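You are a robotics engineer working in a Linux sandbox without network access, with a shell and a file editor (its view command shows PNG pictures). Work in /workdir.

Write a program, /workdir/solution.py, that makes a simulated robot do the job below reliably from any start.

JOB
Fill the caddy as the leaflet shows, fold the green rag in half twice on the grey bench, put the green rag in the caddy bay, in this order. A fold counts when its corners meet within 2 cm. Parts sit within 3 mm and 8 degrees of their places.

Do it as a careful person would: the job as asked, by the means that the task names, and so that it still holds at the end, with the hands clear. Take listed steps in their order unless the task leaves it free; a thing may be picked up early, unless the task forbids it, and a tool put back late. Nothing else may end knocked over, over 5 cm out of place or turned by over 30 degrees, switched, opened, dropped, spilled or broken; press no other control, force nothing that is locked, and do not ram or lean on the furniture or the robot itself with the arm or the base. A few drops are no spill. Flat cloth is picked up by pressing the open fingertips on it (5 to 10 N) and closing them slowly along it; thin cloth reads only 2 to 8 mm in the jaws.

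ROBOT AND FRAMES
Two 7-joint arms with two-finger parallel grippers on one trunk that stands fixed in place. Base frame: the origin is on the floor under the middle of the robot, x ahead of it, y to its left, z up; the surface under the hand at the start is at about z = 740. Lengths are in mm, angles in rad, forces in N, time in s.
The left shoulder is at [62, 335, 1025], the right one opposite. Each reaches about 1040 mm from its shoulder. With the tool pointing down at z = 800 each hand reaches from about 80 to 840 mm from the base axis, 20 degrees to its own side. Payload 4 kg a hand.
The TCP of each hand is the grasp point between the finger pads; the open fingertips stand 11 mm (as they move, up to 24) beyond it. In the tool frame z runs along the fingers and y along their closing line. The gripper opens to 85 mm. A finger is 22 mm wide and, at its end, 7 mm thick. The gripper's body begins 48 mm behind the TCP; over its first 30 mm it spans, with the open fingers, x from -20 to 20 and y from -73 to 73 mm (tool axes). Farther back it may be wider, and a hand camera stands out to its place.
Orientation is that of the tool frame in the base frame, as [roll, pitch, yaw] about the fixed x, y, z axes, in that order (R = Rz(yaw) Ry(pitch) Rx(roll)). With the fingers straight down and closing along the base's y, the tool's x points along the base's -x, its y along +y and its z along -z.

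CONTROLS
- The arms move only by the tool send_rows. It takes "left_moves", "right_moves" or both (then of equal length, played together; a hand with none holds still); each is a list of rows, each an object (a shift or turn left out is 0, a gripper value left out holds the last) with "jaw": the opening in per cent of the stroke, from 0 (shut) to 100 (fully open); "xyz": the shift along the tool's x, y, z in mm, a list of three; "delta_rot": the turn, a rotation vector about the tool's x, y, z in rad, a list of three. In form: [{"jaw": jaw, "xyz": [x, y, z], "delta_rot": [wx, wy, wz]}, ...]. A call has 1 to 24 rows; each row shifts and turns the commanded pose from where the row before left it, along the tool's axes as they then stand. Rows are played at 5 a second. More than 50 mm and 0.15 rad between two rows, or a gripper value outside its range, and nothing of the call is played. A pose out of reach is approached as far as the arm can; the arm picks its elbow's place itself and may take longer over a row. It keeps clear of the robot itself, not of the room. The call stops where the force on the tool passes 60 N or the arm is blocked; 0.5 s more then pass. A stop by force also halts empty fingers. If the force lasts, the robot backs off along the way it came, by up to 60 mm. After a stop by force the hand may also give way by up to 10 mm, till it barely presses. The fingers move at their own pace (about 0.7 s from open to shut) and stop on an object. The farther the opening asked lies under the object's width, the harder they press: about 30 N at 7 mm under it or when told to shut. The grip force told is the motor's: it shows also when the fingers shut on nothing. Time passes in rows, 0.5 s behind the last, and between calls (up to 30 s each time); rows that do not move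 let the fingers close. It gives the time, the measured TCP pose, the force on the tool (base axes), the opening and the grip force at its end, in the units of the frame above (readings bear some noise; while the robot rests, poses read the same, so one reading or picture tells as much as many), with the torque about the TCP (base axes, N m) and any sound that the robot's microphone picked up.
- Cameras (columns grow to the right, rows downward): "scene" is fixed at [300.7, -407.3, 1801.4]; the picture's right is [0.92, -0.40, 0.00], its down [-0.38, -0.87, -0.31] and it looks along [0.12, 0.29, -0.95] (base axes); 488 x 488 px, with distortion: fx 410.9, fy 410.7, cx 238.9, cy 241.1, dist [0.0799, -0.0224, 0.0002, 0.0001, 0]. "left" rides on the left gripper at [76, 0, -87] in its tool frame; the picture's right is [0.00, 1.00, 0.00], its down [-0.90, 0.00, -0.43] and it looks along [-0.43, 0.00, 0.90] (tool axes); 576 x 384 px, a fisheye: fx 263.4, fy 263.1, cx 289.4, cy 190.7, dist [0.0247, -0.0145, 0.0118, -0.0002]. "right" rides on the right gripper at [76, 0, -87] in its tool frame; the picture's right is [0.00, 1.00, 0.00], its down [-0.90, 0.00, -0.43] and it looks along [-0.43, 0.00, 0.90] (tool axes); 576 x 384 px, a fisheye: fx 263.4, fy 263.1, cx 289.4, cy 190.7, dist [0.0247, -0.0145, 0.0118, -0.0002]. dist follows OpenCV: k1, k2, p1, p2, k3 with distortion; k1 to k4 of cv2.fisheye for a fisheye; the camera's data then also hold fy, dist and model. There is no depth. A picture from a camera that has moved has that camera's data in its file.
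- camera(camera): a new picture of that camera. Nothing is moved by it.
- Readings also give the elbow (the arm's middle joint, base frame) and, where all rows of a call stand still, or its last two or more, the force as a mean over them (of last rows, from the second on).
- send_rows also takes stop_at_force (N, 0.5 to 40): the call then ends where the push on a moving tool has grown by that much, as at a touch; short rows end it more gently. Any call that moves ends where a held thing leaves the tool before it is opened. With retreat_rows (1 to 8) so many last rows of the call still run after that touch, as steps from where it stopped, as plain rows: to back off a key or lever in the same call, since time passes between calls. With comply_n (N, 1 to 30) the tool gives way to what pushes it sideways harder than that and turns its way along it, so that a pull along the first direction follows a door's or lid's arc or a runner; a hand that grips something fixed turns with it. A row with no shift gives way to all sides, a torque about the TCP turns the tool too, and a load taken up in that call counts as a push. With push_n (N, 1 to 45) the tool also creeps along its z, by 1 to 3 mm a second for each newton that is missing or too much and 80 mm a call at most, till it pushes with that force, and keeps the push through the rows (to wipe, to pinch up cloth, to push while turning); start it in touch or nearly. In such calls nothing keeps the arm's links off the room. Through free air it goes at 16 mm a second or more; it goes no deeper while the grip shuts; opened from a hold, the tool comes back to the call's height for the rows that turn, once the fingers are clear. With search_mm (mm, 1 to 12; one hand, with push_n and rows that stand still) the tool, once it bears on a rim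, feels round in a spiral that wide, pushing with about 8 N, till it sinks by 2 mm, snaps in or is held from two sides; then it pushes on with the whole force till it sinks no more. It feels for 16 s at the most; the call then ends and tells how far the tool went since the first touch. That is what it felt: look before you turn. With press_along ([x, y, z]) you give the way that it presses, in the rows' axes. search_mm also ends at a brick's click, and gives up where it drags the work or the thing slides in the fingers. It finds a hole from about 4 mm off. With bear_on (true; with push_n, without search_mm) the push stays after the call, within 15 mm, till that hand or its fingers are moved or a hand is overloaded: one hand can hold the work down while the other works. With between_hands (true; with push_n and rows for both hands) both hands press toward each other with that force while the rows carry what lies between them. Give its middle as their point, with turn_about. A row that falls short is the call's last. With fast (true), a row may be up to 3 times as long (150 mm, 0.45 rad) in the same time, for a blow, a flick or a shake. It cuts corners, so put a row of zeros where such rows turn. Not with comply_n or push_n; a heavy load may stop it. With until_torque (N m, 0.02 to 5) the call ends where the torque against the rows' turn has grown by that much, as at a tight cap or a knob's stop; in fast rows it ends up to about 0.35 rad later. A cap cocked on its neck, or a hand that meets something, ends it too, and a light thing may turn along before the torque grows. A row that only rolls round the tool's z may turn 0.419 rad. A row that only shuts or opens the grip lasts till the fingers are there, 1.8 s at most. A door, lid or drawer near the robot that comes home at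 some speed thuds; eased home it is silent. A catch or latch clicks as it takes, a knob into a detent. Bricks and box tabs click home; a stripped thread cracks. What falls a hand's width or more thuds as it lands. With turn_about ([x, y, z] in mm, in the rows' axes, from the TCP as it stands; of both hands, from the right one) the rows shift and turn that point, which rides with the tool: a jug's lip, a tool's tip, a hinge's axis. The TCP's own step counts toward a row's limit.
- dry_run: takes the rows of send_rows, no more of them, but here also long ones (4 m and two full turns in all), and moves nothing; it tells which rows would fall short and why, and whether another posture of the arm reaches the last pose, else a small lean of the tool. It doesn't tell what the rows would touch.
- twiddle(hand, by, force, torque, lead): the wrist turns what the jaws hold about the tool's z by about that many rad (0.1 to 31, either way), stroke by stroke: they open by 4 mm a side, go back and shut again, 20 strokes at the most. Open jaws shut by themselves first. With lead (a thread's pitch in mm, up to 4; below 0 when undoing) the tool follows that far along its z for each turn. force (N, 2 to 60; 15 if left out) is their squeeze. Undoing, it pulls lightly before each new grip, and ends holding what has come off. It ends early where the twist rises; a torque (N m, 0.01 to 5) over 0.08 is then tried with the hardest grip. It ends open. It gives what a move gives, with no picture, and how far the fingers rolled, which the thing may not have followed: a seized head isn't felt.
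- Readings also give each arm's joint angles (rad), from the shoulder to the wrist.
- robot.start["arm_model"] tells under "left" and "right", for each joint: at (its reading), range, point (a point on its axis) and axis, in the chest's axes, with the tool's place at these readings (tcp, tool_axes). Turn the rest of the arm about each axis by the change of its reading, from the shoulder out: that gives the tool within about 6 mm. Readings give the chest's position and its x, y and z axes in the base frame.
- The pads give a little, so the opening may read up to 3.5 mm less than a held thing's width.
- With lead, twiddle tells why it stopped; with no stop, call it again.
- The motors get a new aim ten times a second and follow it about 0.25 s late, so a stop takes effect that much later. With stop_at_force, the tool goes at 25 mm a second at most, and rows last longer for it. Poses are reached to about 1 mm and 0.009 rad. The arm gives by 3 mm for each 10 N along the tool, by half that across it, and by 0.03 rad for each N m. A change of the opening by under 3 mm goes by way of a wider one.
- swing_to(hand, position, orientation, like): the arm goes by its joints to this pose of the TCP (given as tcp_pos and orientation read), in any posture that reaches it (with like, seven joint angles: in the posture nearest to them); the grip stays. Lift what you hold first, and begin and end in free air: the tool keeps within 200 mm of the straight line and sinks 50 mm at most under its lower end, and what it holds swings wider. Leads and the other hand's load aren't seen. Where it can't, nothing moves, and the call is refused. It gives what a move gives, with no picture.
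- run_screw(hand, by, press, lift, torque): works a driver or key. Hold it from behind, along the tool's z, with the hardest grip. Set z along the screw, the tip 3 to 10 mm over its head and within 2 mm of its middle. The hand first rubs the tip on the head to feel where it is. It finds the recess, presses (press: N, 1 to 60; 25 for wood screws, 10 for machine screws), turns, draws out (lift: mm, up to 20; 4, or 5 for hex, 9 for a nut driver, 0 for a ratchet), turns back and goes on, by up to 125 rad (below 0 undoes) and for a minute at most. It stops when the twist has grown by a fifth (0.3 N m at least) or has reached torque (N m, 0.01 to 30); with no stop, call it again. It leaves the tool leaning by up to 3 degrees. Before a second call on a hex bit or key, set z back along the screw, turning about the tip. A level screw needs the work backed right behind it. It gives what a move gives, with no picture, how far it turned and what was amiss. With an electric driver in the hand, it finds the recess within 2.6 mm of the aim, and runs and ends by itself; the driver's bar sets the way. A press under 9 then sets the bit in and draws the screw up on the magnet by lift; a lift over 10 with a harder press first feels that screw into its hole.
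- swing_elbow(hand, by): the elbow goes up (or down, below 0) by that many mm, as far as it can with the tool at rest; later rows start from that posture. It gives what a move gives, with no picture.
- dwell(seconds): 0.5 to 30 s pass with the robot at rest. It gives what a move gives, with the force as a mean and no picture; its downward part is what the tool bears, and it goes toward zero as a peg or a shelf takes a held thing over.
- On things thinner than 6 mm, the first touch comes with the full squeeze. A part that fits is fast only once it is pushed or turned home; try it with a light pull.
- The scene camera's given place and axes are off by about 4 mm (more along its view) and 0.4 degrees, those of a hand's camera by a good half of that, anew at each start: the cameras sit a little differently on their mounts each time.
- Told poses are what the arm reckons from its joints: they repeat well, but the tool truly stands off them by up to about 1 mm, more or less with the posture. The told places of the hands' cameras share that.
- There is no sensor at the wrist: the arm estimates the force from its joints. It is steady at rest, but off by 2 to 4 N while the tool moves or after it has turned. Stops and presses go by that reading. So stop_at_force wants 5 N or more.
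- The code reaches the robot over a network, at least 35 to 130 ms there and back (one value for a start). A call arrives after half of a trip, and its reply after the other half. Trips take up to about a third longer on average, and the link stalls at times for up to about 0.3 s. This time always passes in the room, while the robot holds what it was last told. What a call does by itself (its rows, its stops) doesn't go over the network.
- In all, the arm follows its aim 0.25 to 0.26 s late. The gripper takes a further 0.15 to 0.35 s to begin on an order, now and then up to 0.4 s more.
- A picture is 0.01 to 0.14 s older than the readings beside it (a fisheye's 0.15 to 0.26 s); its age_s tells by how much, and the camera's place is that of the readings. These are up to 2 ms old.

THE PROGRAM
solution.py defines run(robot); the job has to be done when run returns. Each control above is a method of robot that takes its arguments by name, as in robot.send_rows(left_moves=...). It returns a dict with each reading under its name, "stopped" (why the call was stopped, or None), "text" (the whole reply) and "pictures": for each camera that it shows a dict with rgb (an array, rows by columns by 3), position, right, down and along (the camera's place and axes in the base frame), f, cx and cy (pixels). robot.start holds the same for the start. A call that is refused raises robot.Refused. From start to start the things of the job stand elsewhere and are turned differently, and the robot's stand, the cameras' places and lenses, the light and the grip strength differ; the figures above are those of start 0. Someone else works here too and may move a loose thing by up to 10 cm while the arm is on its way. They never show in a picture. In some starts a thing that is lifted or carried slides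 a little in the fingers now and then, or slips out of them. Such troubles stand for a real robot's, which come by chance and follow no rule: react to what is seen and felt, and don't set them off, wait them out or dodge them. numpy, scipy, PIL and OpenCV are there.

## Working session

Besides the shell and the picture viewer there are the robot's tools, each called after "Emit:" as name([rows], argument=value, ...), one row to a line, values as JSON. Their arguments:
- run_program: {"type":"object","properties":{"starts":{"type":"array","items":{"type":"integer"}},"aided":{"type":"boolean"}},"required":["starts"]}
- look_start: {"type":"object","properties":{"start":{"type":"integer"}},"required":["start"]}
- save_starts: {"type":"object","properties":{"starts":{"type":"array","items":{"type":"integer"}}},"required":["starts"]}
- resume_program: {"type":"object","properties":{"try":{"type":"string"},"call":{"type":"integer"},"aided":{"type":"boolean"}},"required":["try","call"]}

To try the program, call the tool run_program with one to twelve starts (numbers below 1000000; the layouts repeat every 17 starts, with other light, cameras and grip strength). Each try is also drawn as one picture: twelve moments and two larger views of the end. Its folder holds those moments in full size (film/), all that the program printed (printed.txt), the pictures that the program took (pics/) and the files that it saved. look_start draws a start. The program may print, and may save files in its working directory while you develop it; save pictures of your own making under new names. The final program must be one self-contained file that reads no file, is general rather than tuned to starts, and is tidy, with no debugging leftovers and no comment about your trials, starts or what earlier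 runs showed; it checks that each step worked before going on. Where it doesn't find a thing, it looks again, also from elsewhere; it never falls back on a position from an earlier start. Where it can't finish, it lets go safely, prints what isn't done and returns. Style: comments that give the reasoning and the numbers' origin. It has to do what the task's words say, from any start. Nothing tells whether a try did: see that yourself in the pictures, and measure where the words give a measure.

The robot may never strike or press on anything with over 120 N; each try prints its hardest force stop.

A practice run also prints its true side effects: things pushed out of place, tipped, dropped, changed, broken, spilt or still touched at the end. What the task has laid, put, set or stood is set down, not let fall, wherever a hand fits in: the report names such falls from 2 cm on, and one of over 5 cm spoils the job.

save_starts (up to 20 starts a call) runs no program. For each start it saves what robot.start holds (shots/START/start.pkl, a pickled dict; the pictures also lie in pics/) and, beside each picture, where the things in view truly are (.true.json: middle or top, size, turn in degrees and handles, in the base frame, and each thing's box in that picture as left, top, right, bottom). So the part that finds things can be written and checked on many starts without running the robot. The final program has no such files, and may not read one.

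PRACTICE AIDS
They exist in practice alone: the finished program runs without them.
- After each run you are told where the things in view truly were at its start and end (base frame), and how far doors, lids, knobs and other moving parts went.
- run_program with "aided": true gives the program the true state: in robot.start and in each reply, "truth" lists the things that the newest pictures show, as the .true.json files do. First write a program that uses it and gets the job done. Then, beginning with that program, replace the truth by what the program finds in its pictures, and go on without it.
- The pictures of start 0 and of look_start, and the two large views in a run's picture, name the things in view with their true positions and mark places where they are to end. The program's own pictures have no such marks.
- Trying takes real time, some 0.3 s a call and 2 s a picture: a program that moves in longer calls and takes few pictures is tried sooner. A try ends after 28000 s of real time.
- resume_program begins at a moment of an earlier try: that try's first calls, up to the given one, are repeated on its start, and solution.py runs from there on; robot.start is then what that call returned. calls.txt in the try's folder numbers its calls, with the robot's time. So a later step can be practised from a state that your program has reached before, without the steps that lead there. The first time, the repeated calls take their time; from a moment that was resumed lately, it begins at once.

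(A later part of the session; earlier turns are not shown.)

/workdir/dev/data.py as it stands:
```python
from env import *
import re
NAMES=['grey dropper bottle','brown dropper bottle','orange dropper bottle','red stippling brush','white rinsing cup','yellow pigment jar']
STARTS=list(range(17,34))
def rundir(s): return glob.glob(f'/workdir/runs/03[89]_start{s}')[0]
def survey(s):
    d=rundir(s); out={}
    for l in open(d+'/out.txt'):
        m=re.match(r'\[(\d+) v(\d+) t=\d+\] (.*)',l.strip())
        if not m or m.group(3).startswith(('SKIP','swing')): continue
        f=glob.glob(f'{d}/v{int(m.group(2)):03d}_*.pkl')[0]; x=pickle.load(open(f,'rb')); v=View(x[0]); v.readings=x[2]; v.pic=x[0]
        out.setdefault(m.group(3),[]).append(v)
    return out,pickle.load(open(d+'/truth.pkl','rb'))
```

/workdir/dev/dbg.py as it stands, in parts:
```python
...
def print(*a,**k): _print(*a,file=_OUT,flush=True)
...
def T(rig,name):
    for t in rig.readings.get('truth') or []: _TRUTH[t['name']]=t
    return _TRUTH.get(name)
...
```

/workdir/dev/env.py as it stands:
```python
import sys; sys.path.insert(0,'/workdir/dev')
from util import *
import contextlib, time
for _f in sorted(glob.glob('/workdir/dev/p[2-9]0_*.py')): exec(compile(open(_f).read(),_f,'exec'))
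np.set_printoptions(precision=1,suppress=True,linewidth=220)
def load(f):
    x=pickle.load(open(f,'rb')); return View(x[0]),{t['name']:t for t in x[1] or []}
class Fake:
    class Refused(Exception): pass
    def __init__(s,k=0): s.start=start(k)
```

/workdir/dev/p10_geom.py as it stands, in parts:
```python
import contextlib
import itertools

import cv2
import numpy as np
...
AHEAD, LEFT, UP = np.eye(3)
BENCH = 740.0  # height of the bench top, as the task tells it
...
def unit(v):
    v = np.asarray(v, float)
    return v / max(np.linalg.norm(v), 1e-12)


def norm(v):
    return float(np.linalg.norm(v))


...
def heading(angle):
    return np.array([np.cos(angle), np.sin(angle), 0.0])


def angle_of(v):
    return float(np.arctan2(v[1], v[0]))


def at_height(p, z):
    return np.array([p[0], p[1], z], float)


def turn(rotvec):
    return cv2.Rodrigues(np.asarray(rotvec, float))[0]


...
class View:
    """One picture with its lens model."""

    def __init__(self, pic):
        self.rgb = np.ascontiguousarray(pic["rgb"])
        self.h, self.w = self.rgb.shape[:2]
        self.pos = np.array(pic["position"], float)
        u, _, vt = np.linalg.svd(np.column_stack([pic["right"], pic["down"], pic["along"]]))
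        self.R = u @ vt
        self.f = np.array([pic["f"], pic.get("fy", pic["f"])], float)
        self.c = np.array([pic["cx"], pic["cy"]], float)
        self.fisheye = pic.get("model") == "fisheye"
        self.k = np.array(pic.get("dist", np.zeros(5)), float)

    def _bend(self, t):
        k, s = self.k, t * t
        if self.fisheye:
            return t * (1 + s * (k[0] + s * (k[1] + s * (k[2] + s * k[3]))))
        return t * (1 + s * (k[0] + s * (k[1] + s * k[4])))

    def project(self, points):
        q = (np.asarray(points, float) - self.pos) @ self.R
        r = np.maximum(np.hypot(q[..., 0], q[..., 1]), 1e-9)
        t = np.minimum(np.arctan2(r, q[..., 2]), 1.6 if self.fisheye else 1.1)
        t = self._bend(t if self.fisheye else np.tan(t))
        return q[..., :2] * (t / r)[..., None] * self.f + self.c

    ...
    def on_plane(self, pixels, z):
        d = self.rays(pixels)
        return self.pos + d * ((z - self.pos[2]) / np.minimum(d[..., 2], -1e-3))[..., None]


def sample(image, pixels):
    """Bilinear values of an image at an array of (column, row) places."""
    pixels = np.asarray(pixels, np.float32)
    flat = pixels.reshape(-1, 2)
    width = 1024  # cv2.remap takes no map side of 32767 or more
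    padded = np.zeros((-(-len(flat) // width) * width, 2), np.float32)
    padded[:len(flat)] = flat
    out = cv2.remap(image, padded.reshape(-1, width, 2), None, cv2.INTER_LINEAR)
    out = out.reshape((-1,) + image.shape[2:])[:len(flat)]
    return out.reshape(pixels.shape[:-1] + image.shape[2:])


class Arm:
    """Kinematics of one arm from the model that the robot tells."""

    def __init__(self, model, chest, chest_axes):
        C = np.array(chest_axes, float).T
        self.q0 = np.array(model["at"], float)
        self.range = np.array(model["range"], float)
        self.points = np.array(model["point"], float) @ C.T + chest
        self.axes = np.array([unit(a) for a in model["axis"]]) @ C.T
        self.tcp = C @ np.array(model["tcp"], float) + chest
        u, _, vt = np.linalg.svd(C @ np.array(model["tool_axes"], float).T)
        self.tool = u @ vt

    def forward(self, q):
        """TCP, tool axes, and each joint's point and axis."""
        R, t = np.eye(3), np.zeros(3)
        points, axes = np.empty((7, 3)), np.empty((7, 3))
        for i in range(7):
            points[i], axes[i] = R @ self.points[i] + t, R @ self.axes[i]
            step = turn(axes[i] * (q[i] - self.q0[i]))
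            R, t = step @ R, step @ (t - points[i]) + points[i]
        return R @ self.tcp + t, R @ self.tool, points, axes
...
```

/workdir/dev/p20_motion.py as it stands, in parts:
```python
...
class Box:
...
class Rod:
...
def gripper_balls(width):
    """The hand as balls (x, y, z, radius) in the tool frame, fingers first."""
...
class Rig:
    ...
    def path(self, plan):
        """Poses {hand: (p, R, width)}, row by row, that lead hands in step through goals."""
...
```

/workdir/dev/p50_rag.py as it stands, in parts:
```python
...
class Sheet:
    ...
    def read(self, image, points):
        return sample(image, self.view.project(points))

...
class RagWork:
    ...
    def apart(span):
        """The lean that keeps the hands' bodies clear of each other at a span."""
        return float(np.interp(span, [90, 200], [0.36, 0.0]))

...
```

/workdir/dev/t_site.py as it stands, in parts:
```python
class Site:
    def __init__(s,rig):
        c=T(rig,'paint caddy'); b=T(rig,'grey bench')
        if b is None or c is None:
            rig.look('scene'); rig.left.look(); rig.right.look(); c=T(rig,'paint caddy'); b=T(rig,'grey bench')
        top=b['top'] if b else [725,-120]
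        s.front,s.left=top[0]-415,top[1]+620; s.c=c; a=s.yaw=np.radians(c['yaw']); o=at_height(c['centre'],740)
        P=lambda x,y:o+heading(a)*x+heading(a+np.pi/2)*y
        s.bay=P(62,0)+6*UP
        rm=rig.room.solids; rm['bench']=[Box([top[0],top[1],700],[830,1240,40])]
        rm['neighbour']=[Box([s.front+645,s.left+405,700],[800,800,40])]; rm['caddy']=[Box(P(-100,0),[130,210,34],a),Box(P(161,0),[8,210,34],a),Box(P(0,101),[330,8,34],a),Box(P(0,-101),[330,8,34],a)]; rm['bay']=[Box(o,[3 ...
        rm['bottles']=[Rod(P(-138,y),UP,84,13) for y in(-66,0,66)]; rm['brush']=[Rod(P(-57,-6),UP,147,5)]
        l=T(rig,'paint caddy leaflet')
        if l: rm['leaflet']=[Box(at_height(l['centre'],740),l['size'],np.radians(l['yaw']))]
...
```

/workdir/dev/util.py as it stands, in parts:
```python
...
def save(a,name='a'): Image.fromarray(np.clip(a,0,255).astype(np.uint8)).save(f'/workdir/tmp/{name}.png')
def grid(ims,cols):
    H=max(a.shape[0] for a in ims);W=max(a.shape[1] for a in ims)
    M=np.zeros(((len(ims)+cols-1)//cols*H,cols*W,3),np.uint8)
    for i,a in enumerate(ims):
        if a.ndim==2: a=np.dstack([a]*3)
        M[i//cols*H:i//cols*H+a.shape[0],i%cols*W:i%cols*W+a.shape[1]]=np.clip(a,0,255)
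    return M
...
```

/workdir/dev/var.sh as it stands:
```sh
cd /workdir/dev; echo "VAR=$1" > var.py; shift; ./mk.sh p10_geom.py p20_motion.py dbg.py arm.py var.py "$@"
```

View /workdir/tmp/a.png

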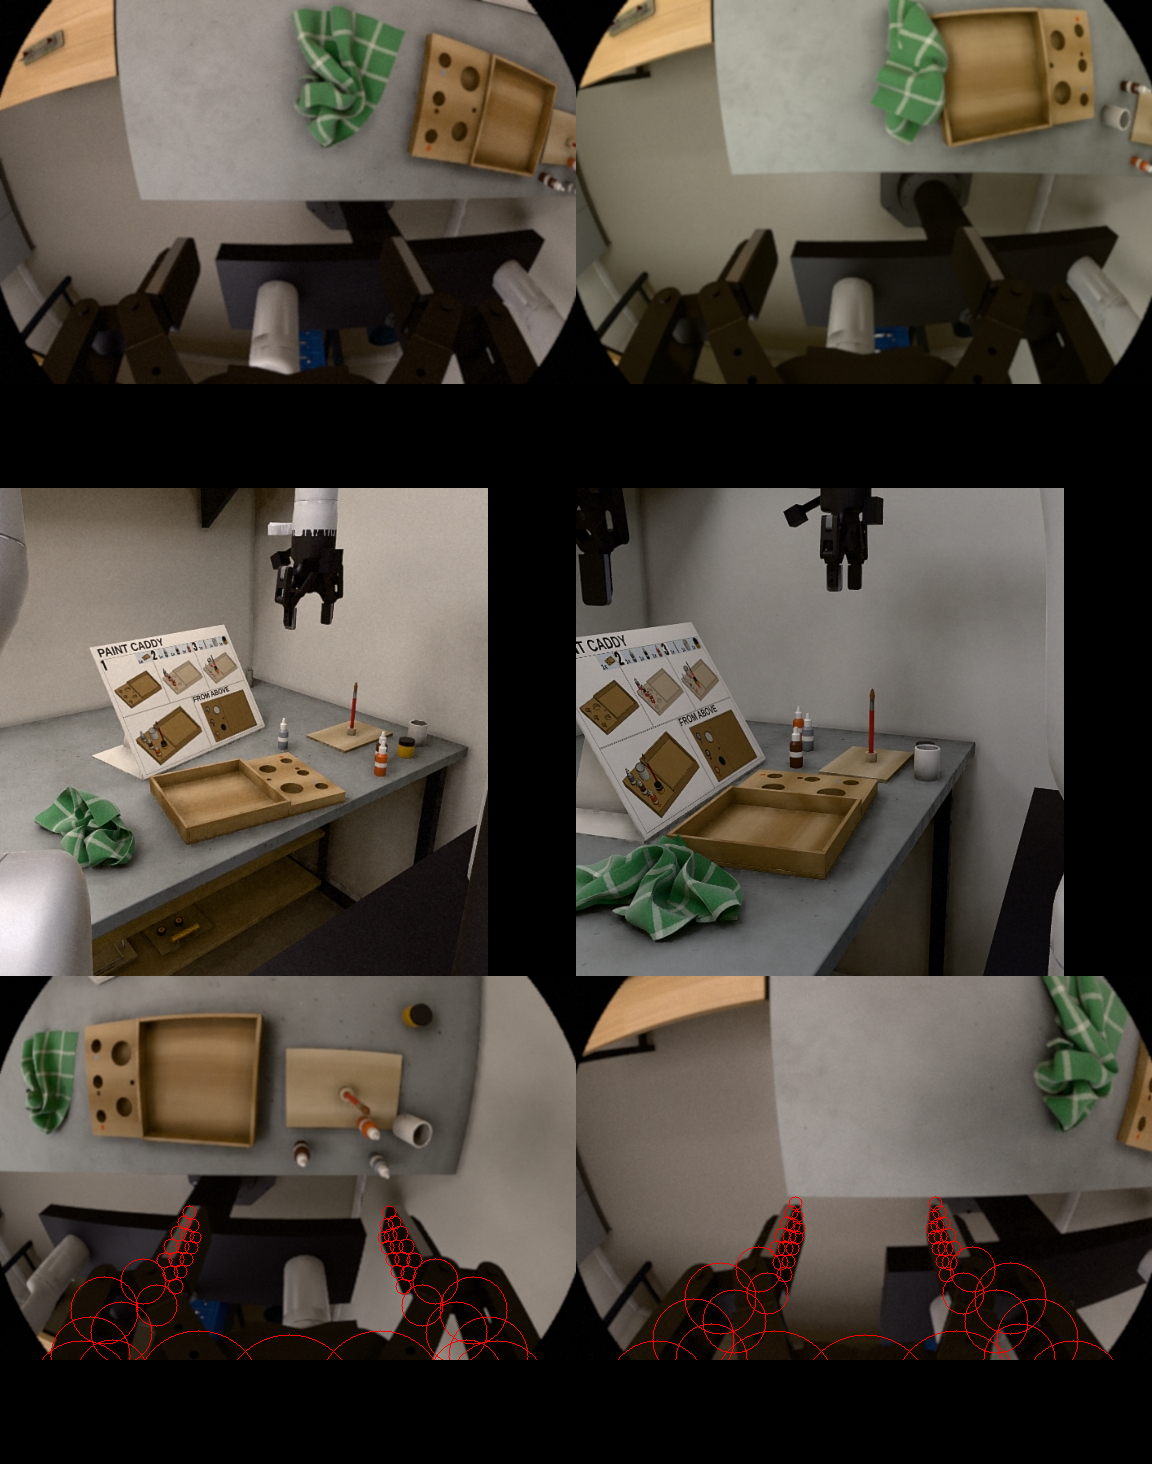

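```bash
cd /workdir/dev; python3 - <<'E'
s=open('p10_geom.py').read()
s=s.replace('''import contextlib
import itertools
''','''import contextlib
import functools
import itertools
''')
s=s.replace('''    def __init__(self, pic):
        self.rgb = np.ascontiguousarray(pic["rgb"])
        self.h, self.w = self.rgb.shape[:2]
        self.pos = np.array(pic["position"], float)
        u, _, vt = np.linalg.svd(np.column_stack([pic["right"], pic["down"], pic["along"]]))
        self.R = u @ vt
''','''    def __init__(self, pic, mount=np.zeros(6)):
        self.rgb = np.ascontiguousarray(pic["rgb"])
        self.h, self.w = self.rgb.shape[:2]
        u, _, vt = np.linalg.svd(np.column_stack([pic["right"], pic["down"], pic["along"]]))
        self.told = np.array(pic["position"], float), u @ vt
        self.remount(mount)
''')
s=s.replace('''    def _bend(self, t):''','''    def remount(self, mount):
        """Correct the told place by a shift and a turn in the camera's own axes."""
        pos, R = self.told
        self.pos, self.R = pos + R @ mount[:3], R @ turn(mount[3:])

    def _bend(self, t):''')
s=s.replace('''        self.k = np.array(pic.get("dist", np.zeros(5)), float)
''','''        self.k = np.array(pic.get("dist", np.zeros(5)), float)
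        # 1 where the room shows: inside the lens's circle and not behind the robot.
        self.clear = (cv2.blur(self.rgb.max(2), (5, 5)) > 3).astype(np.float32)
''')
s=s.replace('''        return self.pos + d * ((z - self.pos[2]) / np.minimum(d[..., 2], -1e-3))[..., None]
''','''        return self.pos + d * ((z - self.pos[2]) / np.minimum(d[..., 2], -1e-3))[..., None]

    def hide(self, balls, margin=10):
        """Mark what balls (x, y, z, radius) cover, and a margin (px) round it."""
        for ball in balls:
            ray = ball[:3] - self.pos
            if ray @ self.R[:, 2] > 0.35 * norm(ray) and norm(ray) > 1.5 * ball[3]:
                radius = self.f[0] * np.arcsin(ball[3] / norm(ray)) + margin
                cv2.circle(self.clear, self.project(ball[:3]).astype(int).tolist(), int(radius), 0, -1)

    @functools.cached_property
    def smooth(self):
        return cv2.GaussianBlur(self.rgb.astype(np.float32), (0, 0), 0.7)

    @functools.cached_property
    def tone(self):
        """Colour against the bench's: log ratios red/green and blue/green, and log brightness.

        Cast and exposure differ from camera to camera and the light falls off
        across the bench, so brightness is taken against the bench nearby.
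        """
        red, green, blue = np.moveaxis(np.log(self.smooth + 6), 2, 0)
        tone = np.dstack([red - green, blue - green, (red + green + blue) / 3])
        spots = self.on_plane(np.dstack(np.meshgrid(np.arange(0, self.w, 4), np.arange(0, self.h, 4))), BENCH)
        small = tone[::4, ::4]
        bench = (np.abs(spots[..., :2] - [540, -120]) < [190, 500]).all(2) & (self.clear[::4, ::4] > 0)
        grey = np.array([0, 0, 4.8])
        for within in ([0.25, 0.25, 0.9], [0.1, 0.1, 0.6], [0.06, 0.08, 0.5]):
            like = bench & (np.abs(small - grey) < within).all(2)
            grey = np.median(small[like], axis=0) if like.sum() > 30 else grey
        weight = like.astype(np.float32)
        light = cv2.GaussianBlur(weight * (small[..., 2] - grey[2]), (0, 0), 12)
        light /= cv2.GaussianBlur(weight, (0, 0), 12) + 0.01
        tone[..., 2] -= cv2.resize(light, (self.w, self.h))
        return (tone - grey).astype(np.float32)
''')
open('p10_geom.py','w').write(s)
s=open('data.py').read()
s=s.replace("v=View(x[0]); v.readings=x[2]; v.pic=x[0]","""cal=CAL[s]; m6=(cal[3:9] if f[-5]=='r' else cal[9:])/[1,1,1,300,300,300] if f[-5]!='s' and calibrated else np.zeros(6); v=View(x[0],m6); v.pic=x[0]
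        Rt=v.told[1]@np.array([[0,1,0],[-.902,0,-.431],[-.431,0,.902]]); b=gripper_balls(60 if m.group(3) in('edge','rag') else 85); b[:,:3]=v.told[0]+(b[:,:3]-[76,0,-87])@Rt.T; v.hide(b)""").replace("def survey(s):","CAL=pickle.load(open('/workdir/tmp/cal.pkl','rb'))\ndef survey(s,calibrated=True):")
open('data.py','w').write(s)
E
cat > ../tmp/col.py <<'E'
import sys; sys.path.insert(0,'/workdir/dev')
from data import *
import collections
def bottle(c): return [(2,19,12.5,c),(24,29,12.5,'label'),(34,44,12.5,c),(55,63,8,'cap')]
B={NAMES[0]:bottle('grey'),NAMES[1]:bottle('brown'),NAMES[2]:bottle('orange'),NAMES[3]:[(30,85,4.2,'red'),(100,110,4.2,'steel'),(120,132,4.5,'bristle')],NAMES[4]:[(8,28,22,'cuplow'),(30,52,22,'cupup')],NAMES[5]:[(5,28,18,'yellow'),(35,40,17.3,'black')]}
D=collections.defaultdict(list); rng=np.random.default_rng(0)
for s in STARTS:
    S,t=survey(s); x=CAL[s]
    for v in S['homeR']+S['survey']+[v for k in S if k.startswith('part') for v in S[k]]:
        def add(c,P):
            px=v.project(P); ok=sample(v.clear,px)>.99; D[c]+=list(sample(v.tone,px)[ok])
        for n in NAMES:
            if t[n]['tilt']: continue
            foot=at_height(t[n]['centre'],t[n]['foot_top_z'][0]); d=unit(v.pos-foot-30*UP); a=angle_of(d)
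            if n==NAMES[4]: add('rim',np.array([foot+56*UP+20.5*heading(b) for b in rng.uniform(0,7,6)])); add('hollow',np.array([foot+56*UP+10*heading(b) for b in rng.uniform(0,7,6)]))
            if n==NAMES[5]: add('lid',np.array([foot+42*UP+10*heading(b) for b in rng.uniform(0,7,6)]))
            if n in NAMES[:3]: add('captop',np.array([foot+65*UP+4*heading(b) for b in rng.uniform(0,7,6)]))
            if d[2]>.88: continue
            for h0,h1,r,c in B[n]: add(c,np.array([foot+rng.uniform(h0,h1)*UP+r*heading(a+rng.uniform(-.5,.5)) for _ in range(6)]))
        R=turn(UP*x[2]/100); W=lambda P:np.array(P,float)@R.T+[x[0],x[1],0]
        add('deck',W([[-110,y,764] for y in (-90,-30,10,90)])); add('bay',W([[60,y,746] for y in (-50,0,50)])); add('hole',W([[-136,66,764],[-136,0,764],[-78,48,764],[-78,-48,764]]))
        b=t['bottle board']; add('board',np.array([at_height(b['centre'],748)+70*heading(np.radians(b['yaw']))*k for k in(1,-1)]))
        add('bench',np.column_stack([rng.uniform(400,700,10),rng.uniform(-620,-300,10),np.full(10,740)]))
np.set_printoptions(precision=2)
for c,a in D.items(): a=np.array(a); print(f'{c:8}',len(a),*[np.percentile(a[:,i],[10,50,90]) for i in range(3)])
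E
python3 ../tmp/col.py
```

```text
captop   3837 [0.02 0.03 0.05] [-0.06 -0.02  0.  ] [0.07 0.43 0.62]
grey     1342 [-0.    0.03  0.09] [-0.27 -0.07  0.03] [-1.19 -0.56 -0.1 ]
label    1854 [0.03 0.07 0.17] [-0.18 -0.08 -0.02] [-0.41  0.06  0.33]
cap      1799 [0.03 0.05 0.11] [-0.11 -0.05 -0.01] [-0.18  0.25  0.48]
lid      1271 [0.02 0.11 0.18] [-0.26 -0.09  0.05] [-1.47 -1.22 -0.53]
deck     707 [0.16 0.17 0.22] [-0.36 -0.26 -0.24] [-0.09  0.1   0.2 ]
bay      511 [0.16 0.18 0.22] [-0.34 -0.27 -0.23] [-0.14  0.03  0.14]
hole     717 [0.26 0.39 0.48] [-1.33 -1.07 -0.62] [-2.11 -1.78 -0.92]
board    506 [0.11 0.13 0.15] [-0.3  -0.22 -0.18] [-0.12  0.13  0.24]
bench    2116 [-0.01  0.01  0.15] [-0.28 -0.02  0.01] [-0.39  0.02  0.2 ]
orange   1160 [0.48 0.74 0.81] [-1.74 -1.2  -0.47] [-1.38 -0.92 -0.49]
yellow   584 [0.28 0.31 0.35] [-2.2  -1.86 -1.32] [-1.26 -0.94 -0.61]
black    579 [0.12 0.25 0.37] [-0.99 -0.55 -0.21] [-2.1  -1.73 -1.34]
brown    1216 [0.29 0.57 0.7 ] [-1.08 -0.74 -0.26] [-1.93 -1.54 -0.96]
red      582 [0.95 1.17 1.33] [-1.23 -0.99 -0.68] [-1.49 -1.17 -0.9 ]
steel    528 [0.07 0.13 0.36] [-0.29 -0.18 -0.1 ] [-0.58 -0.37 -0.21]
bristle  494 [0.23 0.44 0.51] [-1.32 -0.88 -0.34] [-1.37 -0.91 -0.59]
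rim      1073 [0.02 0.03 0.04] [-0.03 -0.01  0.  ] [0.12 0.31 0.45]
hollow   1086 [0.07 0.14 0.24] [-0.74 -0.36 -0.08] [-1.92 -1.12 -0.4 ]
cuplow   623 [0.03 0.06 0.11] [-0.29 -0.11 -0.03] [-0.91 -0.36  0.04]
cupup    596 [0.03 0.05 0.07] [-0.12 -0.06 -0.01] [-0.28  0.09  0.34]
```

```bash
cd /workdir/dev; sed -i 's/np.log(self.smooth + 6)/np.log(self.smooth + 40)/; s/grey = np.array(\[0, 0, 4.8\])/grey = np.array([0, 0, 5.1])/; s/(\[0.25, 0.25, 0.9\], \[0.1, 0.1, 0.6\], \[0.06, 0.08, 0.5\])/([0.13, 0.16, 0.6], [0.06, 0.07, 0.45], [0.04, 0.05, 0.35])/' p10_geom.py; python3 ../tmp/col.py; python3 - <<'E'
import sys; sys.path.insert(0,'/workdir/dev')
from data import *
ims=[]
for s in (17,20,22,25,28,31):
    S,t=survey(s); v=S['homeR'][0]; T=v.tone
    ims+=[v.rgb[:230],np.dstack([128+300*T[...,0],128+200*T[...,2],128+300*T[...,1]])[:230]]
save(grid(ims,2))
E
```

```text
captop   3837 [0.02 0.03 0.04] [-0.05 -0.02 -0.  ] [0.05 0.35 0.5 ]
grey     1342 [-0.01  0.02  0.05] [-0.11 -0.03  0.03] [-0.75 -0.39 -0.08]
label    1854 [0.02 0.05 0.13] [-0.11 -0.06 -0.02] [-0.3   0.05  0.26]
cap      1799 [0.02 0.04 0.09] [-0.08 -0.04 -0.01] [-0.14  0.19  0.38]
lid      1271 [0.01 0.05 0.07] [-0.08 -0.02  0.04] [-0.86 -0.76 -0.38]
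deck     707 [0.13 0.14 0.17] [-0.26 -0.21 -0.19] [-0.07  0.08  0.16]
bay      511 [0.13 0.15 0.17] [-0.25 -0.21 -0.18] [-0.1   0.02  0.11]
hole     717 [0.16 0.18 0.21] [-0.4  -0.31 -0.18] [-1.15 -0.98 -0.62]
board    506 [0.09 0.1  0.12] [-0.21 -0.17 -0.14] [-0.09  0.1   0.19]
bench    2116 [-0.    0.01  0.12] [-0.19 -0.01  0.01] [-0.28  0.02  0.16]
orange   1160 [0.33 0.49 0.56] [-0.67 -0.45 -0.24] [-0.78 -0.51 -0.31]
yellow   584 [0.2  0.22 0.24] [-0.98 -0.78 -0.56] [-0.67 -0.5  -0.32]
black    579 [0.04 0.09 0.15] [-0.27 -0.12 -0.04] [-1.11 -0.95 -0.8 ]
brown    1216 [0.15 0.26 0.34] [-0.31 -0.19 -0.08] [-1.04 -0.87 -0.6 ]
red      582 [0.58 0.72 0.83] [-0.37 -0.31 -0.25] [-0.82 -0.64 -0.51]
steel    528 [0.05 0.09 0.25] [-0.17 -0.11 -0.06] [-0.42 -0.27 -0.15]
bristle  494 [0.14 0.28 0.31] [-0.49 -0.38 -0.18] [-0.79 -0.55 -0.39]
rim      1073 [0.02 0.02 0.03] [-0.03 -0.01 -0.  ] [0.09 0.24 0.36]
hollow   1086 [0.04 0.07 0.09] [-0.2  -0.14 -0.04] [-1.03 -0.72 -0.29]
cuplow   623 [0.02 0.04 0.06] [-0.14 -0.07 -0.02] [-0.61 -0.27  0.03]
cupup    596 [0.02 0.04 0.06] [-0.08 -0.05 -0.01] [-0.21  0.07  0.27]
```

View /workdir/tmp/a.png

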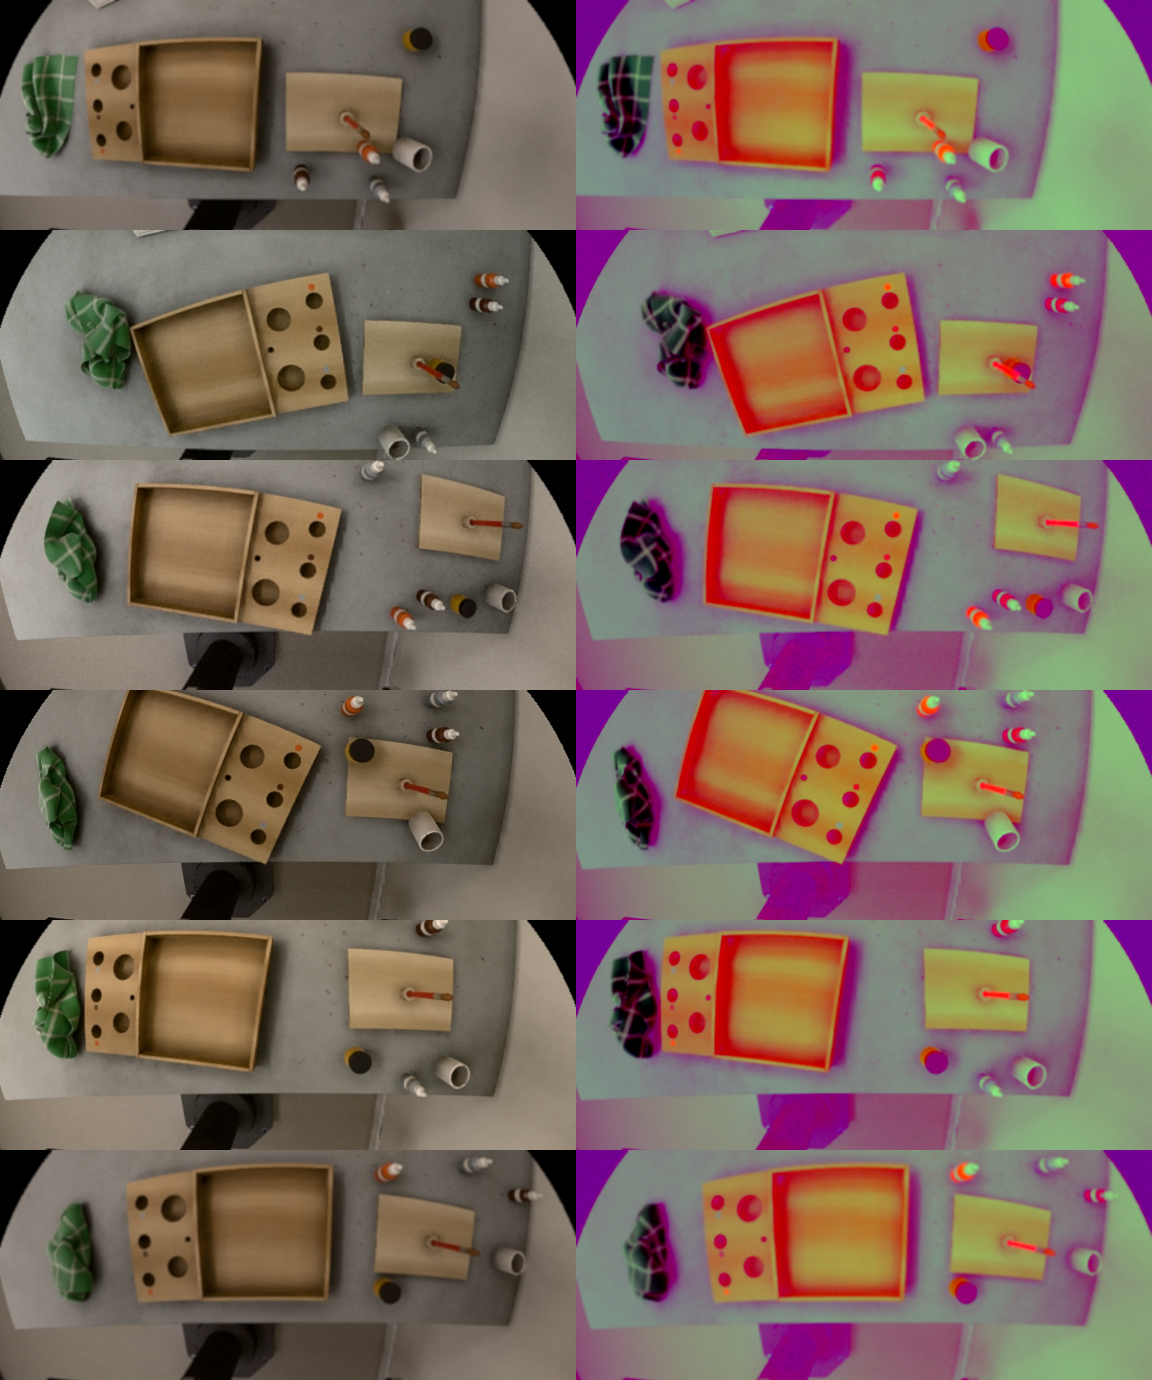

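```bash
cd /workdir/dev; cat > p30_sight.py <<'E'


# ------------------------------------------------------ finding rigid things

# Each paint's tone (see View.tone) and how far light and shade spread it.
PAINTS = {
    "white": ([0.03, -0.03, 0.45], [0.05, 0.06, 0.22]),
    "grey": ([0.0, 0.0, -0.35], [0.03, 0.05, 0.25]),
    "brown": ([0.29, -0.19, -0.85], [0.08, 0.1, 0.2]),
    "orange": ([0.53, -0.5, -0.4], [0.1, 0.17, 0.25]),
    "yellow": ([0.22, -0.85, -0.4], [0.07, 0.2, 0.3]),
    "black": ([0.05, -0.03, -0.9], [0.05, 0.1, 0.22]),
    "red": ([0.72, -0.31, -0.6], [0.14, 0.12, 0.25]),
    "bristle": ([0.29, -0.4, -0.55], [0.06, 0.1, 0.22]),
    "hollow": ([0.06, -0.12, -0.7], [0.04, 0.1, 0.3]),
    "wood": ([0.15, -0.22, 0.08], [0.04, 0.07, 0.2]),
    "bore": ([0.19, -0.32, -0.9], [0.05, 0.13, 0.3]),
}
PAINT = {name: i for i, name in enumerate(PAINTS)}


@functools.lru_cache(maxsize=12)
def unlikeness(view):
    """For each paint, how many spreads each pixel is from it; NaN where nothing shows."""
    maps = np.array([np.linalg.norm((view.tone - np.float32(tone)) / np.float32(spread), axis=2)
                     for tone, spread in PAINTS.values()])
    maps[:, view.clear == 0] = np.nan
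    maps[:, [0, -1]] = maps[:, :, [0, -1]] = np.nan
    return maps


class Flat:
    """A shape whose edges show alike from all sides: rims and straight borders."""

    def __init__(self):
        self.marks = []

    def border(self, a, b, inward, paint, step=14):
        a, b = np.array(a, float), np.array(b, float)
        self.marks += [(p, unit(b - a), inward, PAINT[paint])
                       for p in np.linspace(a, b, int(norm(b - a) / step) + 2)]

    def bore(self, middle, radius):
        self.marks += [(middle + radius * u, np.cross(UP, u), -u, PAINT["bore"])
                       for u in map(heading, np.linspace(0, 2 * np.pi, int(radius) + 6, endpoint=False))]

    def edges(self, eye):
        return [np.array(column) for column in zip(*self.marks)]


class Lathe:
    """A round shape, given from its foot up as (height, radius, paint of the face before)."""

    def __init__(self, *profile):
        self.corners = np.array([(0, 0)] + [(r, h) for h, r, _ in profile], float)
        self.paints = [PAINT.get(paint) for _, _, paint in profile]
        self.radius, self.height = self.corners.max(0)

    def edges(self, eye):
        """Points, tangents, inward ways and paints of the edges that show from an eye."""
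        faces = np.diff(self.corners, axis=0)
        pixel = norm(eye - UP * self.height / 2) / 263
        marks = []
        for k, (r, h) in enumerate(self.corners[1:-1]):
            convex = faces[k, 0] * faces[k + 1, 1] > faces[k, 1] * faces[k + 1, 0]
            count = int(np.clip(1.5 * r / pixel, 8, 28))
            for u in map(heading, angle_of(eye) + np.linspace(0, 2 * np.pi, count, endpoint=False)):
                p, sight = r * u + h * UP, unit(eye - r * u - h * UP)
                shown = (faces[k:k + 2, 1] * (sight @ u) - faces[k:k + 2, 0] * sight[2]) / pixel
                for own, other in ((0, 1), (1, 0)):
                    paint, (dr, dh) = self.paints[k + own], faces[k + own] * (own - other)
                    edge = paint != self.paints[k + other] if shown[other] > 0 else convex
                    if edge and shown[own] > 2 and paint is not None:
                        marks.append((p, [-u[1], u[0], 0], dr * u + dh * UP, paint))
        for (r0, h0), (dr, dh), paint in zip(self.corners, faces, self.paints):
            if dh <= abs(dr) or paint is None:
                continue
            grazing = (r0 + dr / dh * (eye[2] - h0)) / max(norm(eye[:2]), 1e-6)
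            count = int(min(dh * norm(unit(eye)[:2]) / pixel / 3, 12)) if abs(grazing) < 1 else 0
            for way, t in itertools.product((1, -1), (np.arange(count) + 0.5) / max(count, 1)):
                u = heading(angle_of(eye) + way * np.arccos(grazing))
                marks.append(((r0 + t * dr) * u + (h0 + t * dh) * UP, dr * u + dh * UP, -u, paint))
        return [np.array(column) for column in zip(*marks)]


def trace(view, shape, R, t):
    """A shape's edge points in its own frame, a pixel's step inwards from each, and the paints."""
    points, tangents, inward, paints = shape.edges((view.pos - t) @ R)
    rays = t + points @ R.T - view.pos
    across = np.cross(tangents @ R.T, rays)
    across *= np.sign((across * (inward @ R.T)).sum(1, keepdims=True))
    size = np.linalg.norm(rays, axis=1) / np.maximum(np.linalg.norm(across, axis=1), 1e-9) / view.f[0]
    return points, across * size[:, None], paints


def contrast(view, points, steps, paints):
    """From 0 to 1, how clearly each paint ends at its point; NaN where that does not show."""
    def at(places):
        pixels = np.clip(view.project(places) + 0.5, 0, [view.w - 1, view.h - 1]).astype(int)
        return unlikeness(view)[paints, pixels[..., 1], pixels[..., 0]]

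    inner, outer = at(points + steps), at(points - steps)
    return np.clip((outer - inner) / 1.2, 0, 1) * np.clip(3.5 - inner, 0, 1)


def evidence(views, shape, R, places, slack=1.6):
    """From 0 to 1, how well a shape shows at each place, give or take `slack` pixels.

    Every paint has to show, which tells like shapes apart. What is hidden
    counts as weak evidence, so that a sliver in view proves nothing.
    """
    places = np.reshape(places, (-1, 3))
    sums = np.zeros((2, len(PAINTS), len(places)))
    for view in views:
        points, steps, paints = trace(view, shape, R, places.mean(0))
        marks = contrast(view, places[:, None] + points @ R.T, slack * steps, paints)
        for paint in set(paints):
            own = marks[:, paints == paint]
            sums[:, paint] += np.nansum(own, axis=1), np.where(np.isnan(own), 0.12, 1).sum(1)
    weights = np.sqrt(sums[1]) + 1e-9
    return np.exp((weights * np.log((sums[0] + 0.3) / (sums[1] + 3))).sum(0) / weights.sum(0))


def sightings(view, shape, R, t, reach):
    """The edges found within `reach` pixels of a shape's own.

    Gives the shape's points and, in the camera's axes, the planes that they lie in.
    """
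    points, steps, paints = trace(view, shape, R, t)
    shifts = np.arange(-reach - 1, reach + 1.1, 0.25)
    lines = (t + points @ R.T)[:, None] + shifts[:, None] * steps[:, None]
    profile = sample(view.smooth, view.project(lines))
    jump = np.linalg.norm(profile[:, 8:] - profile[:, :-8], axis=2)
    right = contrast(view, lines[:, 4:-4], 1.6 * steps[:, None], paints[:, None]) > 0.25
    peak = right[:, 1:-1] & (jump[:, 1:-1] >= np.maximum(jump[:, 2:], jump[:, :-2]))
    best = np.argmax(jump[:, 1:-1] * peak * (1 - 0.5 * (shifts[5:-5] / reach) ** 2), axis=1)
    rays = lines[np.arange(len(best)), best + 5] - view.pos
    planes = steps - rays * ((steps * rays).sum(1) / (rays * rays).sum(1))[:, None]
    planes /= np.linalg.norm(planes, axis=1)[:, None]
    return points[peak.any(1)], planes[peak.any(1)] @ view.R


def fit(views, shape, pose, spread, reaches=(4, 2.5, 2)):
    """The numbers x for which `pose(x)`, axes and place, lays a shape onto its edges.

    They start at zero and are expected within `spread`. `pose` may also remount the views.
    """
    def misses(x):
        R, t = pose(x)
        rays = [(t + points @ R.T - view.pos) @ view.R for view, (points, _) in zip(views, found)]
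        return np.concatenate([263 * (ray * planes).sum(1) / np.linalg.norm(ray, axis=1)
                               for ray, (_, planes) in zip(rays, found)] + [x / spread])

    x = np.zeros(len(spread))
    for reach in reaches:
        found = [sightings(view, shape, *pose(x), reach) for view in views]
        x = least_squares(misses, x, loss="cauchy", f_scale=reach / 3, x_scale=spread, max_nfev=20).x
    pose(x)
    return x


def lattice(middle, reach, step):
    """Places on a level grid round a middle."""
    x, y = (np.arange(-(r // step), r // step + 1) * step for r in np.broadcast_to(reach, 2))
    return middle + np.array([(a, b, 0.0) for a in x for b in y])


def search(views, shape, turns, places, slack=1.6):
    """The best of all turns at all places, as (evidence, axes, place)."""
    scores = np.array([evidence(views, shape, R, places, slack) for R in turns])
    i, j = np.unravel_index(np.argmax(scores), scores.shape)
    return float(scores[i, j]), turns[i], places[j]


def settle(views, shape, R, t):
    """Fit a thing that rests on the bench; gives (evidence, axes, place)."""
    def pose(x):
        return turn(UP * x[2]) @ R, t + [x[0], x[1], 0]

    R, t = pose(fit(views, shape, pose, np.array([10, 10, 0.1])))
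    return float(evidence(views, shape, R, t)[0]), R, t


def hunt(views, shape, middle, reach, yaws):
    """Find a large thing that rests on the bench, first roughly and then finely."""
    places = lattice(at_height(middle, BENCH), reach, 12)
    rough = [search(views, shape, [turn(UP * yaw)], places, 4.5) for yaw in yaws]
    fine = [search(views, shape, [turn(UP * a) @ R for a in np.linspace(-0.06, 0.06, 7)],
                   lattice(t, 12, 3), 2)
            for _, R, t in sorted(rough, key=lambda find: -find[0])[:4]]
    return settle(views, shape, *max(fine, key=lambda find: find[0])[1:])
E
cat > p35_things.py <<'E'


# ------------------------------------------------------------- the things

class Caddy:
    """The caddy: x runs from the deck with the holes to the bay. Sizes are from close pictures."""

    DECK, FLOOR, RIM = 24.0, 6.0, 34.0
    HOLES = {"grey bottle": (-136, 66, 12.8), "brown bottle": (-136, 0, 12.8),
             "orange bottle": (-136, -66, 12.8), "brush": (-56, -4, 4.55),
             "cup": (-78, 48, 22.3), "jar": (-78, -48, 18.3)}

    def __init__(self, R, t):
        self.R, self.t = R, t

    @classmethod
    def shape(cls, filled=()):
        shape = Flat()
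        for name, (x, y, radius) in cls.HOLES.items():
            if name not in filled:
                shape.bore(np.array([x, y, cls.DECK]), radius)
        shape.border([-165, -98, cls.DECK], [-165, 98, cls.DECK], AHEAD, "wood")
        shape.border([165, -98, cls.RIM], [165, 98, cls.RIM], -AHEAD, "wood", 28)
        for y in (-105, 105):
            shape.border([-158, y, cls.DECK], [-50, y, cls.DECK], -y * LEFT, "wood")
            shape.border([-25, y, cls.RIM], [158, y, cls.RIM], -y * LEFT, "wood", 28)
        return shape

    def point(self, x, y, z=0.0):
        return self.t + self.R @ [x, y, z]

    def hole(self, name):
        """The middle of a hole's mouth."""
        return self.point(*self.HOLES[name][:2], self.DECK)

    yaw = property(lambda self: angle_of(self.R[:, 0]))
    bay = property(lambda self: self.point(62, 0, self.FLOOR))
    left = property(lambda self: self.t[1] + np.abs(self.R[1]) @ [165, 105, 0])

    def solids(self):
        def box(x, y, *size):
            return Box(self.point(x, y), size, self.yaw)

        return {"deck": [box(-103, 0, 124, 210, self.DECK)], "bay": [box(62, 0, 206, 210, self.FLOOR)],
                "caddy's wall": [box(x, 0, 7, 210, self.RIM) for x in (-37.5, 161.5)]
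                + [box(62, y, 206, 7, self.RIM) for y in (-101.5, 101.5)]}


def bottle(paint):
    return Lathe((0, 12.5, paint), (21, 12.5, paint), (31.5, 12.5, "white"), (46, 12.5, paint),
                 (52, 8, paint), (65, 8, "white"), (65, 4, "white"), (78, 2.8, "white"), (78, 0, "white"))


# In the leaflet's order: step 2 is the bottles, step 3 the rest.
SHAPES = {
    "grey bottle": bottle("grey"),
    "brown bottle": bottle("brown"),
    "orange bottle": bottle("orange"),
    "brush": Lathe((0, 4.25, None), (20, 4.25, None), (92, 4.25, "red"), (114, 4.3, None),
                   (124, 5, "bristle"), (134, 4, "bristle"), (141, 1, "bristle"), (141, 0, "bristle")),
    "cup": Lathe((0, 22, "white"), (56, 22, "white"), (56, 19, "white"), (56, 0, "hollow")),
    "jar": Lathe((0, 18, "yellow"), (32, 18, "yellow"), (32, 17.3, "yellow"), (42, 17.3, "black"),
                 (42, 0, "black")),
}


def axes_along(axis):
    """The smallest turn that takes the upright to an axis."""
    return turn(unit(np.cross(UP, axis)) * np.arccos(np.clip(axis[2], -1, 1)))


class Part:
    """One of the things that go into the caddy, and where it was last seen."""

    BOARD = 8.0  # some stand on the bottle board, which is so thick

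    def __init__(self, name):
        self.name, self.shape = name, SHAPES[name]
        self.foot, self.axis = None, UP

    middle = property(lambda self: self.foot + self.axis * self.shape.height / 2)
    tilt = property(lambda self: float(np.arccos(np.clip(self.axis[2], -1, 1))))

    def solids(self):
        corners = self.shape.corners
        return [Rod(self.foot + h0 * self.axis, self.axis, h1 - h0, max(r0, r1))
                for (r0, h0), (r1, h1) in zip(corners, corners[1:]) if h1 > h0]

    def leads(self, views, allowed):
        """Lines of sight to patches of the part's paints, with each paint's height on the part."""
        heights = (self.shape.corners[1:, 1] + self.shape.corners[:-1, 1]) / 2
        for view, paint in itertools.product(views, set(self.shape.paints) - {None, PAINT["grey"]}):
            height = np.median(heights[np.equal(self.shape.paints, paint)])
            like = np.exp(-np.nan_to_num(unlikeness(view)[paint], nan=9) ** 2 / 3)
            size = 263 * min(self.shape.radius, 10) / (view.pos[2] - BENCH) / 2
            patch = cv2.GaussianBlur(like, (0, 0), size) - cv2.GaussianBlur(like, (0, 0), 5 * size)
            rows, columns = np.nonzero((patch == ndimage.maximum_filter(patch, 15)) & (patch > 0.08))
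            pixels = np.column_stack([columns, rows])[np.argsort(-patch[rows, columns])]
            for pixel in pixels[allowed(view.on_plane(pixels, BENCH + height))][:6]:
                yield view, pixel, height

    def refine(self, views, foot, axis):
        """Fit the part near a pose; gives (evidence, foot, axis)."""
        middle, R = foot + axis * self.shape.height / 2, axes_along(axis)

        def pose(x):
            axes = R @ turn([x[3], x[4], 0])
            return axes, middle + x[:3] - axes[:, 2] * self.shape.height / 2

        axes, foot = pose(fit(views, self.shape, pose, np.array([8, 8, 4, 0.15, 0.15]), (5, 3.5, 2.5, 2)))
        return float(evidence(views, self.shape, axes, foot)[0]), foot, axes[:, 2]

    def candidates(self, views, allowed, axes):
        """The best fit of the part along any of these axes."""
        finds, tried = [], []
        for view, pixel, height in self.leads(views, allowed):
            for axis in axes:
                rest = BENCH + self.BOARD / 2 + self.shape.radius * norm(axis[:2])
                foot = view.on_plane(pixel, rest + height * axis[2]) - height * axis
                if all(norm(foot - p) > 9 or axis is not u for p, u in tried):
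                    tried.append((foot, axis))
                    finds.append(search(views, self.shape, [axes_along(axis)], lattice(foot, 18, 3), 2))
        finds = sorted(finds, key=lambda find: -find[0])[:4]
        return max([self.refine(views, t, R[:, 2]) for _, R, t in finds] + [(0.0, None, UP)],
                   key=lambda find: find[0])
E
cat > ../tmp/tp.py <<'E'
import sys; sys.path.insert(0,'/workdir/dev')
from data import *
for s in (map(int,sys.argv[1:]) if sys.argv[1:] else STARTS):
    S,t=survey(s); views=S['survey']; b=t['grey bench']['top']; F,W=b[0]-415,b[1]-620; t0=time.time(); out=[]
    allowed=lambda P:(P[:,0]>F-20)&(P[:,0]<F+520)&(P[:,1]>W-10)&(P[:,1]<0)
    for n,m in zip(SHAPES,NAMES):
        p=Part(n); e,foot,axis=p.candidates(views,allowed,[UP]); tag=''
        if e<0.5:
            e2=p.candidates(views,allowed,[heading(a) for a in np.arange(14)*np.pi/7]); tag=f'({e:.2f}/{e2[0]:.2f})'
            if e2[0]>e: e,foot,axis=e2
        p.foot,p.axis=foot,axis
        out.append(f"{n[:3]} {e:.2f}{tag} {np.round(p.middle-t[m]['centre']).astype(int).tolist()} t{np.degrees(p.tilt)-t[m]['tilt']:.0f}".replace(', ',','))
    print(s,' | '.join(out),f'{time.time()-t0:.0f}s',flush=True)
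E
python3 ../tmp/tp.py
```

```text
Traceback (most recent call last):
  File "/workdir/dev/../tmp/tp.py", line 6, in <module>
    for n,m in zip(SHAPES,NAMES):
                   ^^^^^^
NameError: name 'SHAPES' is not defined
```

```bash
cd /workdir/dev; sed -i "s/p\[2-9\]0_\*/p[2-9]?_*/" env.py; export OMP_NUM_THREADS=1 OPENBLAS_NUM_THREADS=1; python3 ../tmp/tp.py
```

```text
Traceback (most recent call last):
  File "/workdir/dev/../tmp/tp.py", line 7, in <module>
    p=Part(n); e,foot,axis=p.candidates(views,allowed,[UP]); tag=''
                           ~~~~~~~~~~~~^^^^^^^^^^^^^^^^^^^^
  File "/workdir/dev/p35_things.py", line 122, in candidates
    finds.append(search(views, self.shape, [axes_along(axis)], lattice(foot, 18, 3), 2))
                 ~~~~~~^^^^^^^^^^^^^^^^^^^^^^^^^^^^^^^^^^^^^^^^^^^^^^^^^^^^^^^^^^^^^^^^
  File "/workdir/dev/p30_sight.py", line 170, in search
    scores = np.array([evidence(views, shape, R, places, slack) for R in turns])
                       ~~~~~~~~^^^^^^^^^^^^^^^^^^^^^^^^^^^^^^^^
  File "/workdir/dev/p30_sight.py", line 115, in evidence
    points, steps, paints = trace(view, shape, R, places.mean(0))
                            ~~~~~^^^^^^^^^^^^^^^^^^^^^^^^^^^^^^^^
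  File "/workdir/dev/p30_sight.py", line 88, in trace
    points, tangents, inward, paints = shape.edges((view.pos - t) @ R)
    ^^^^^^^^^^^^^^^^^^^^^^^^^^^^^^^^
ValueError: not enough values to unpack (expected 4, got 0)
```

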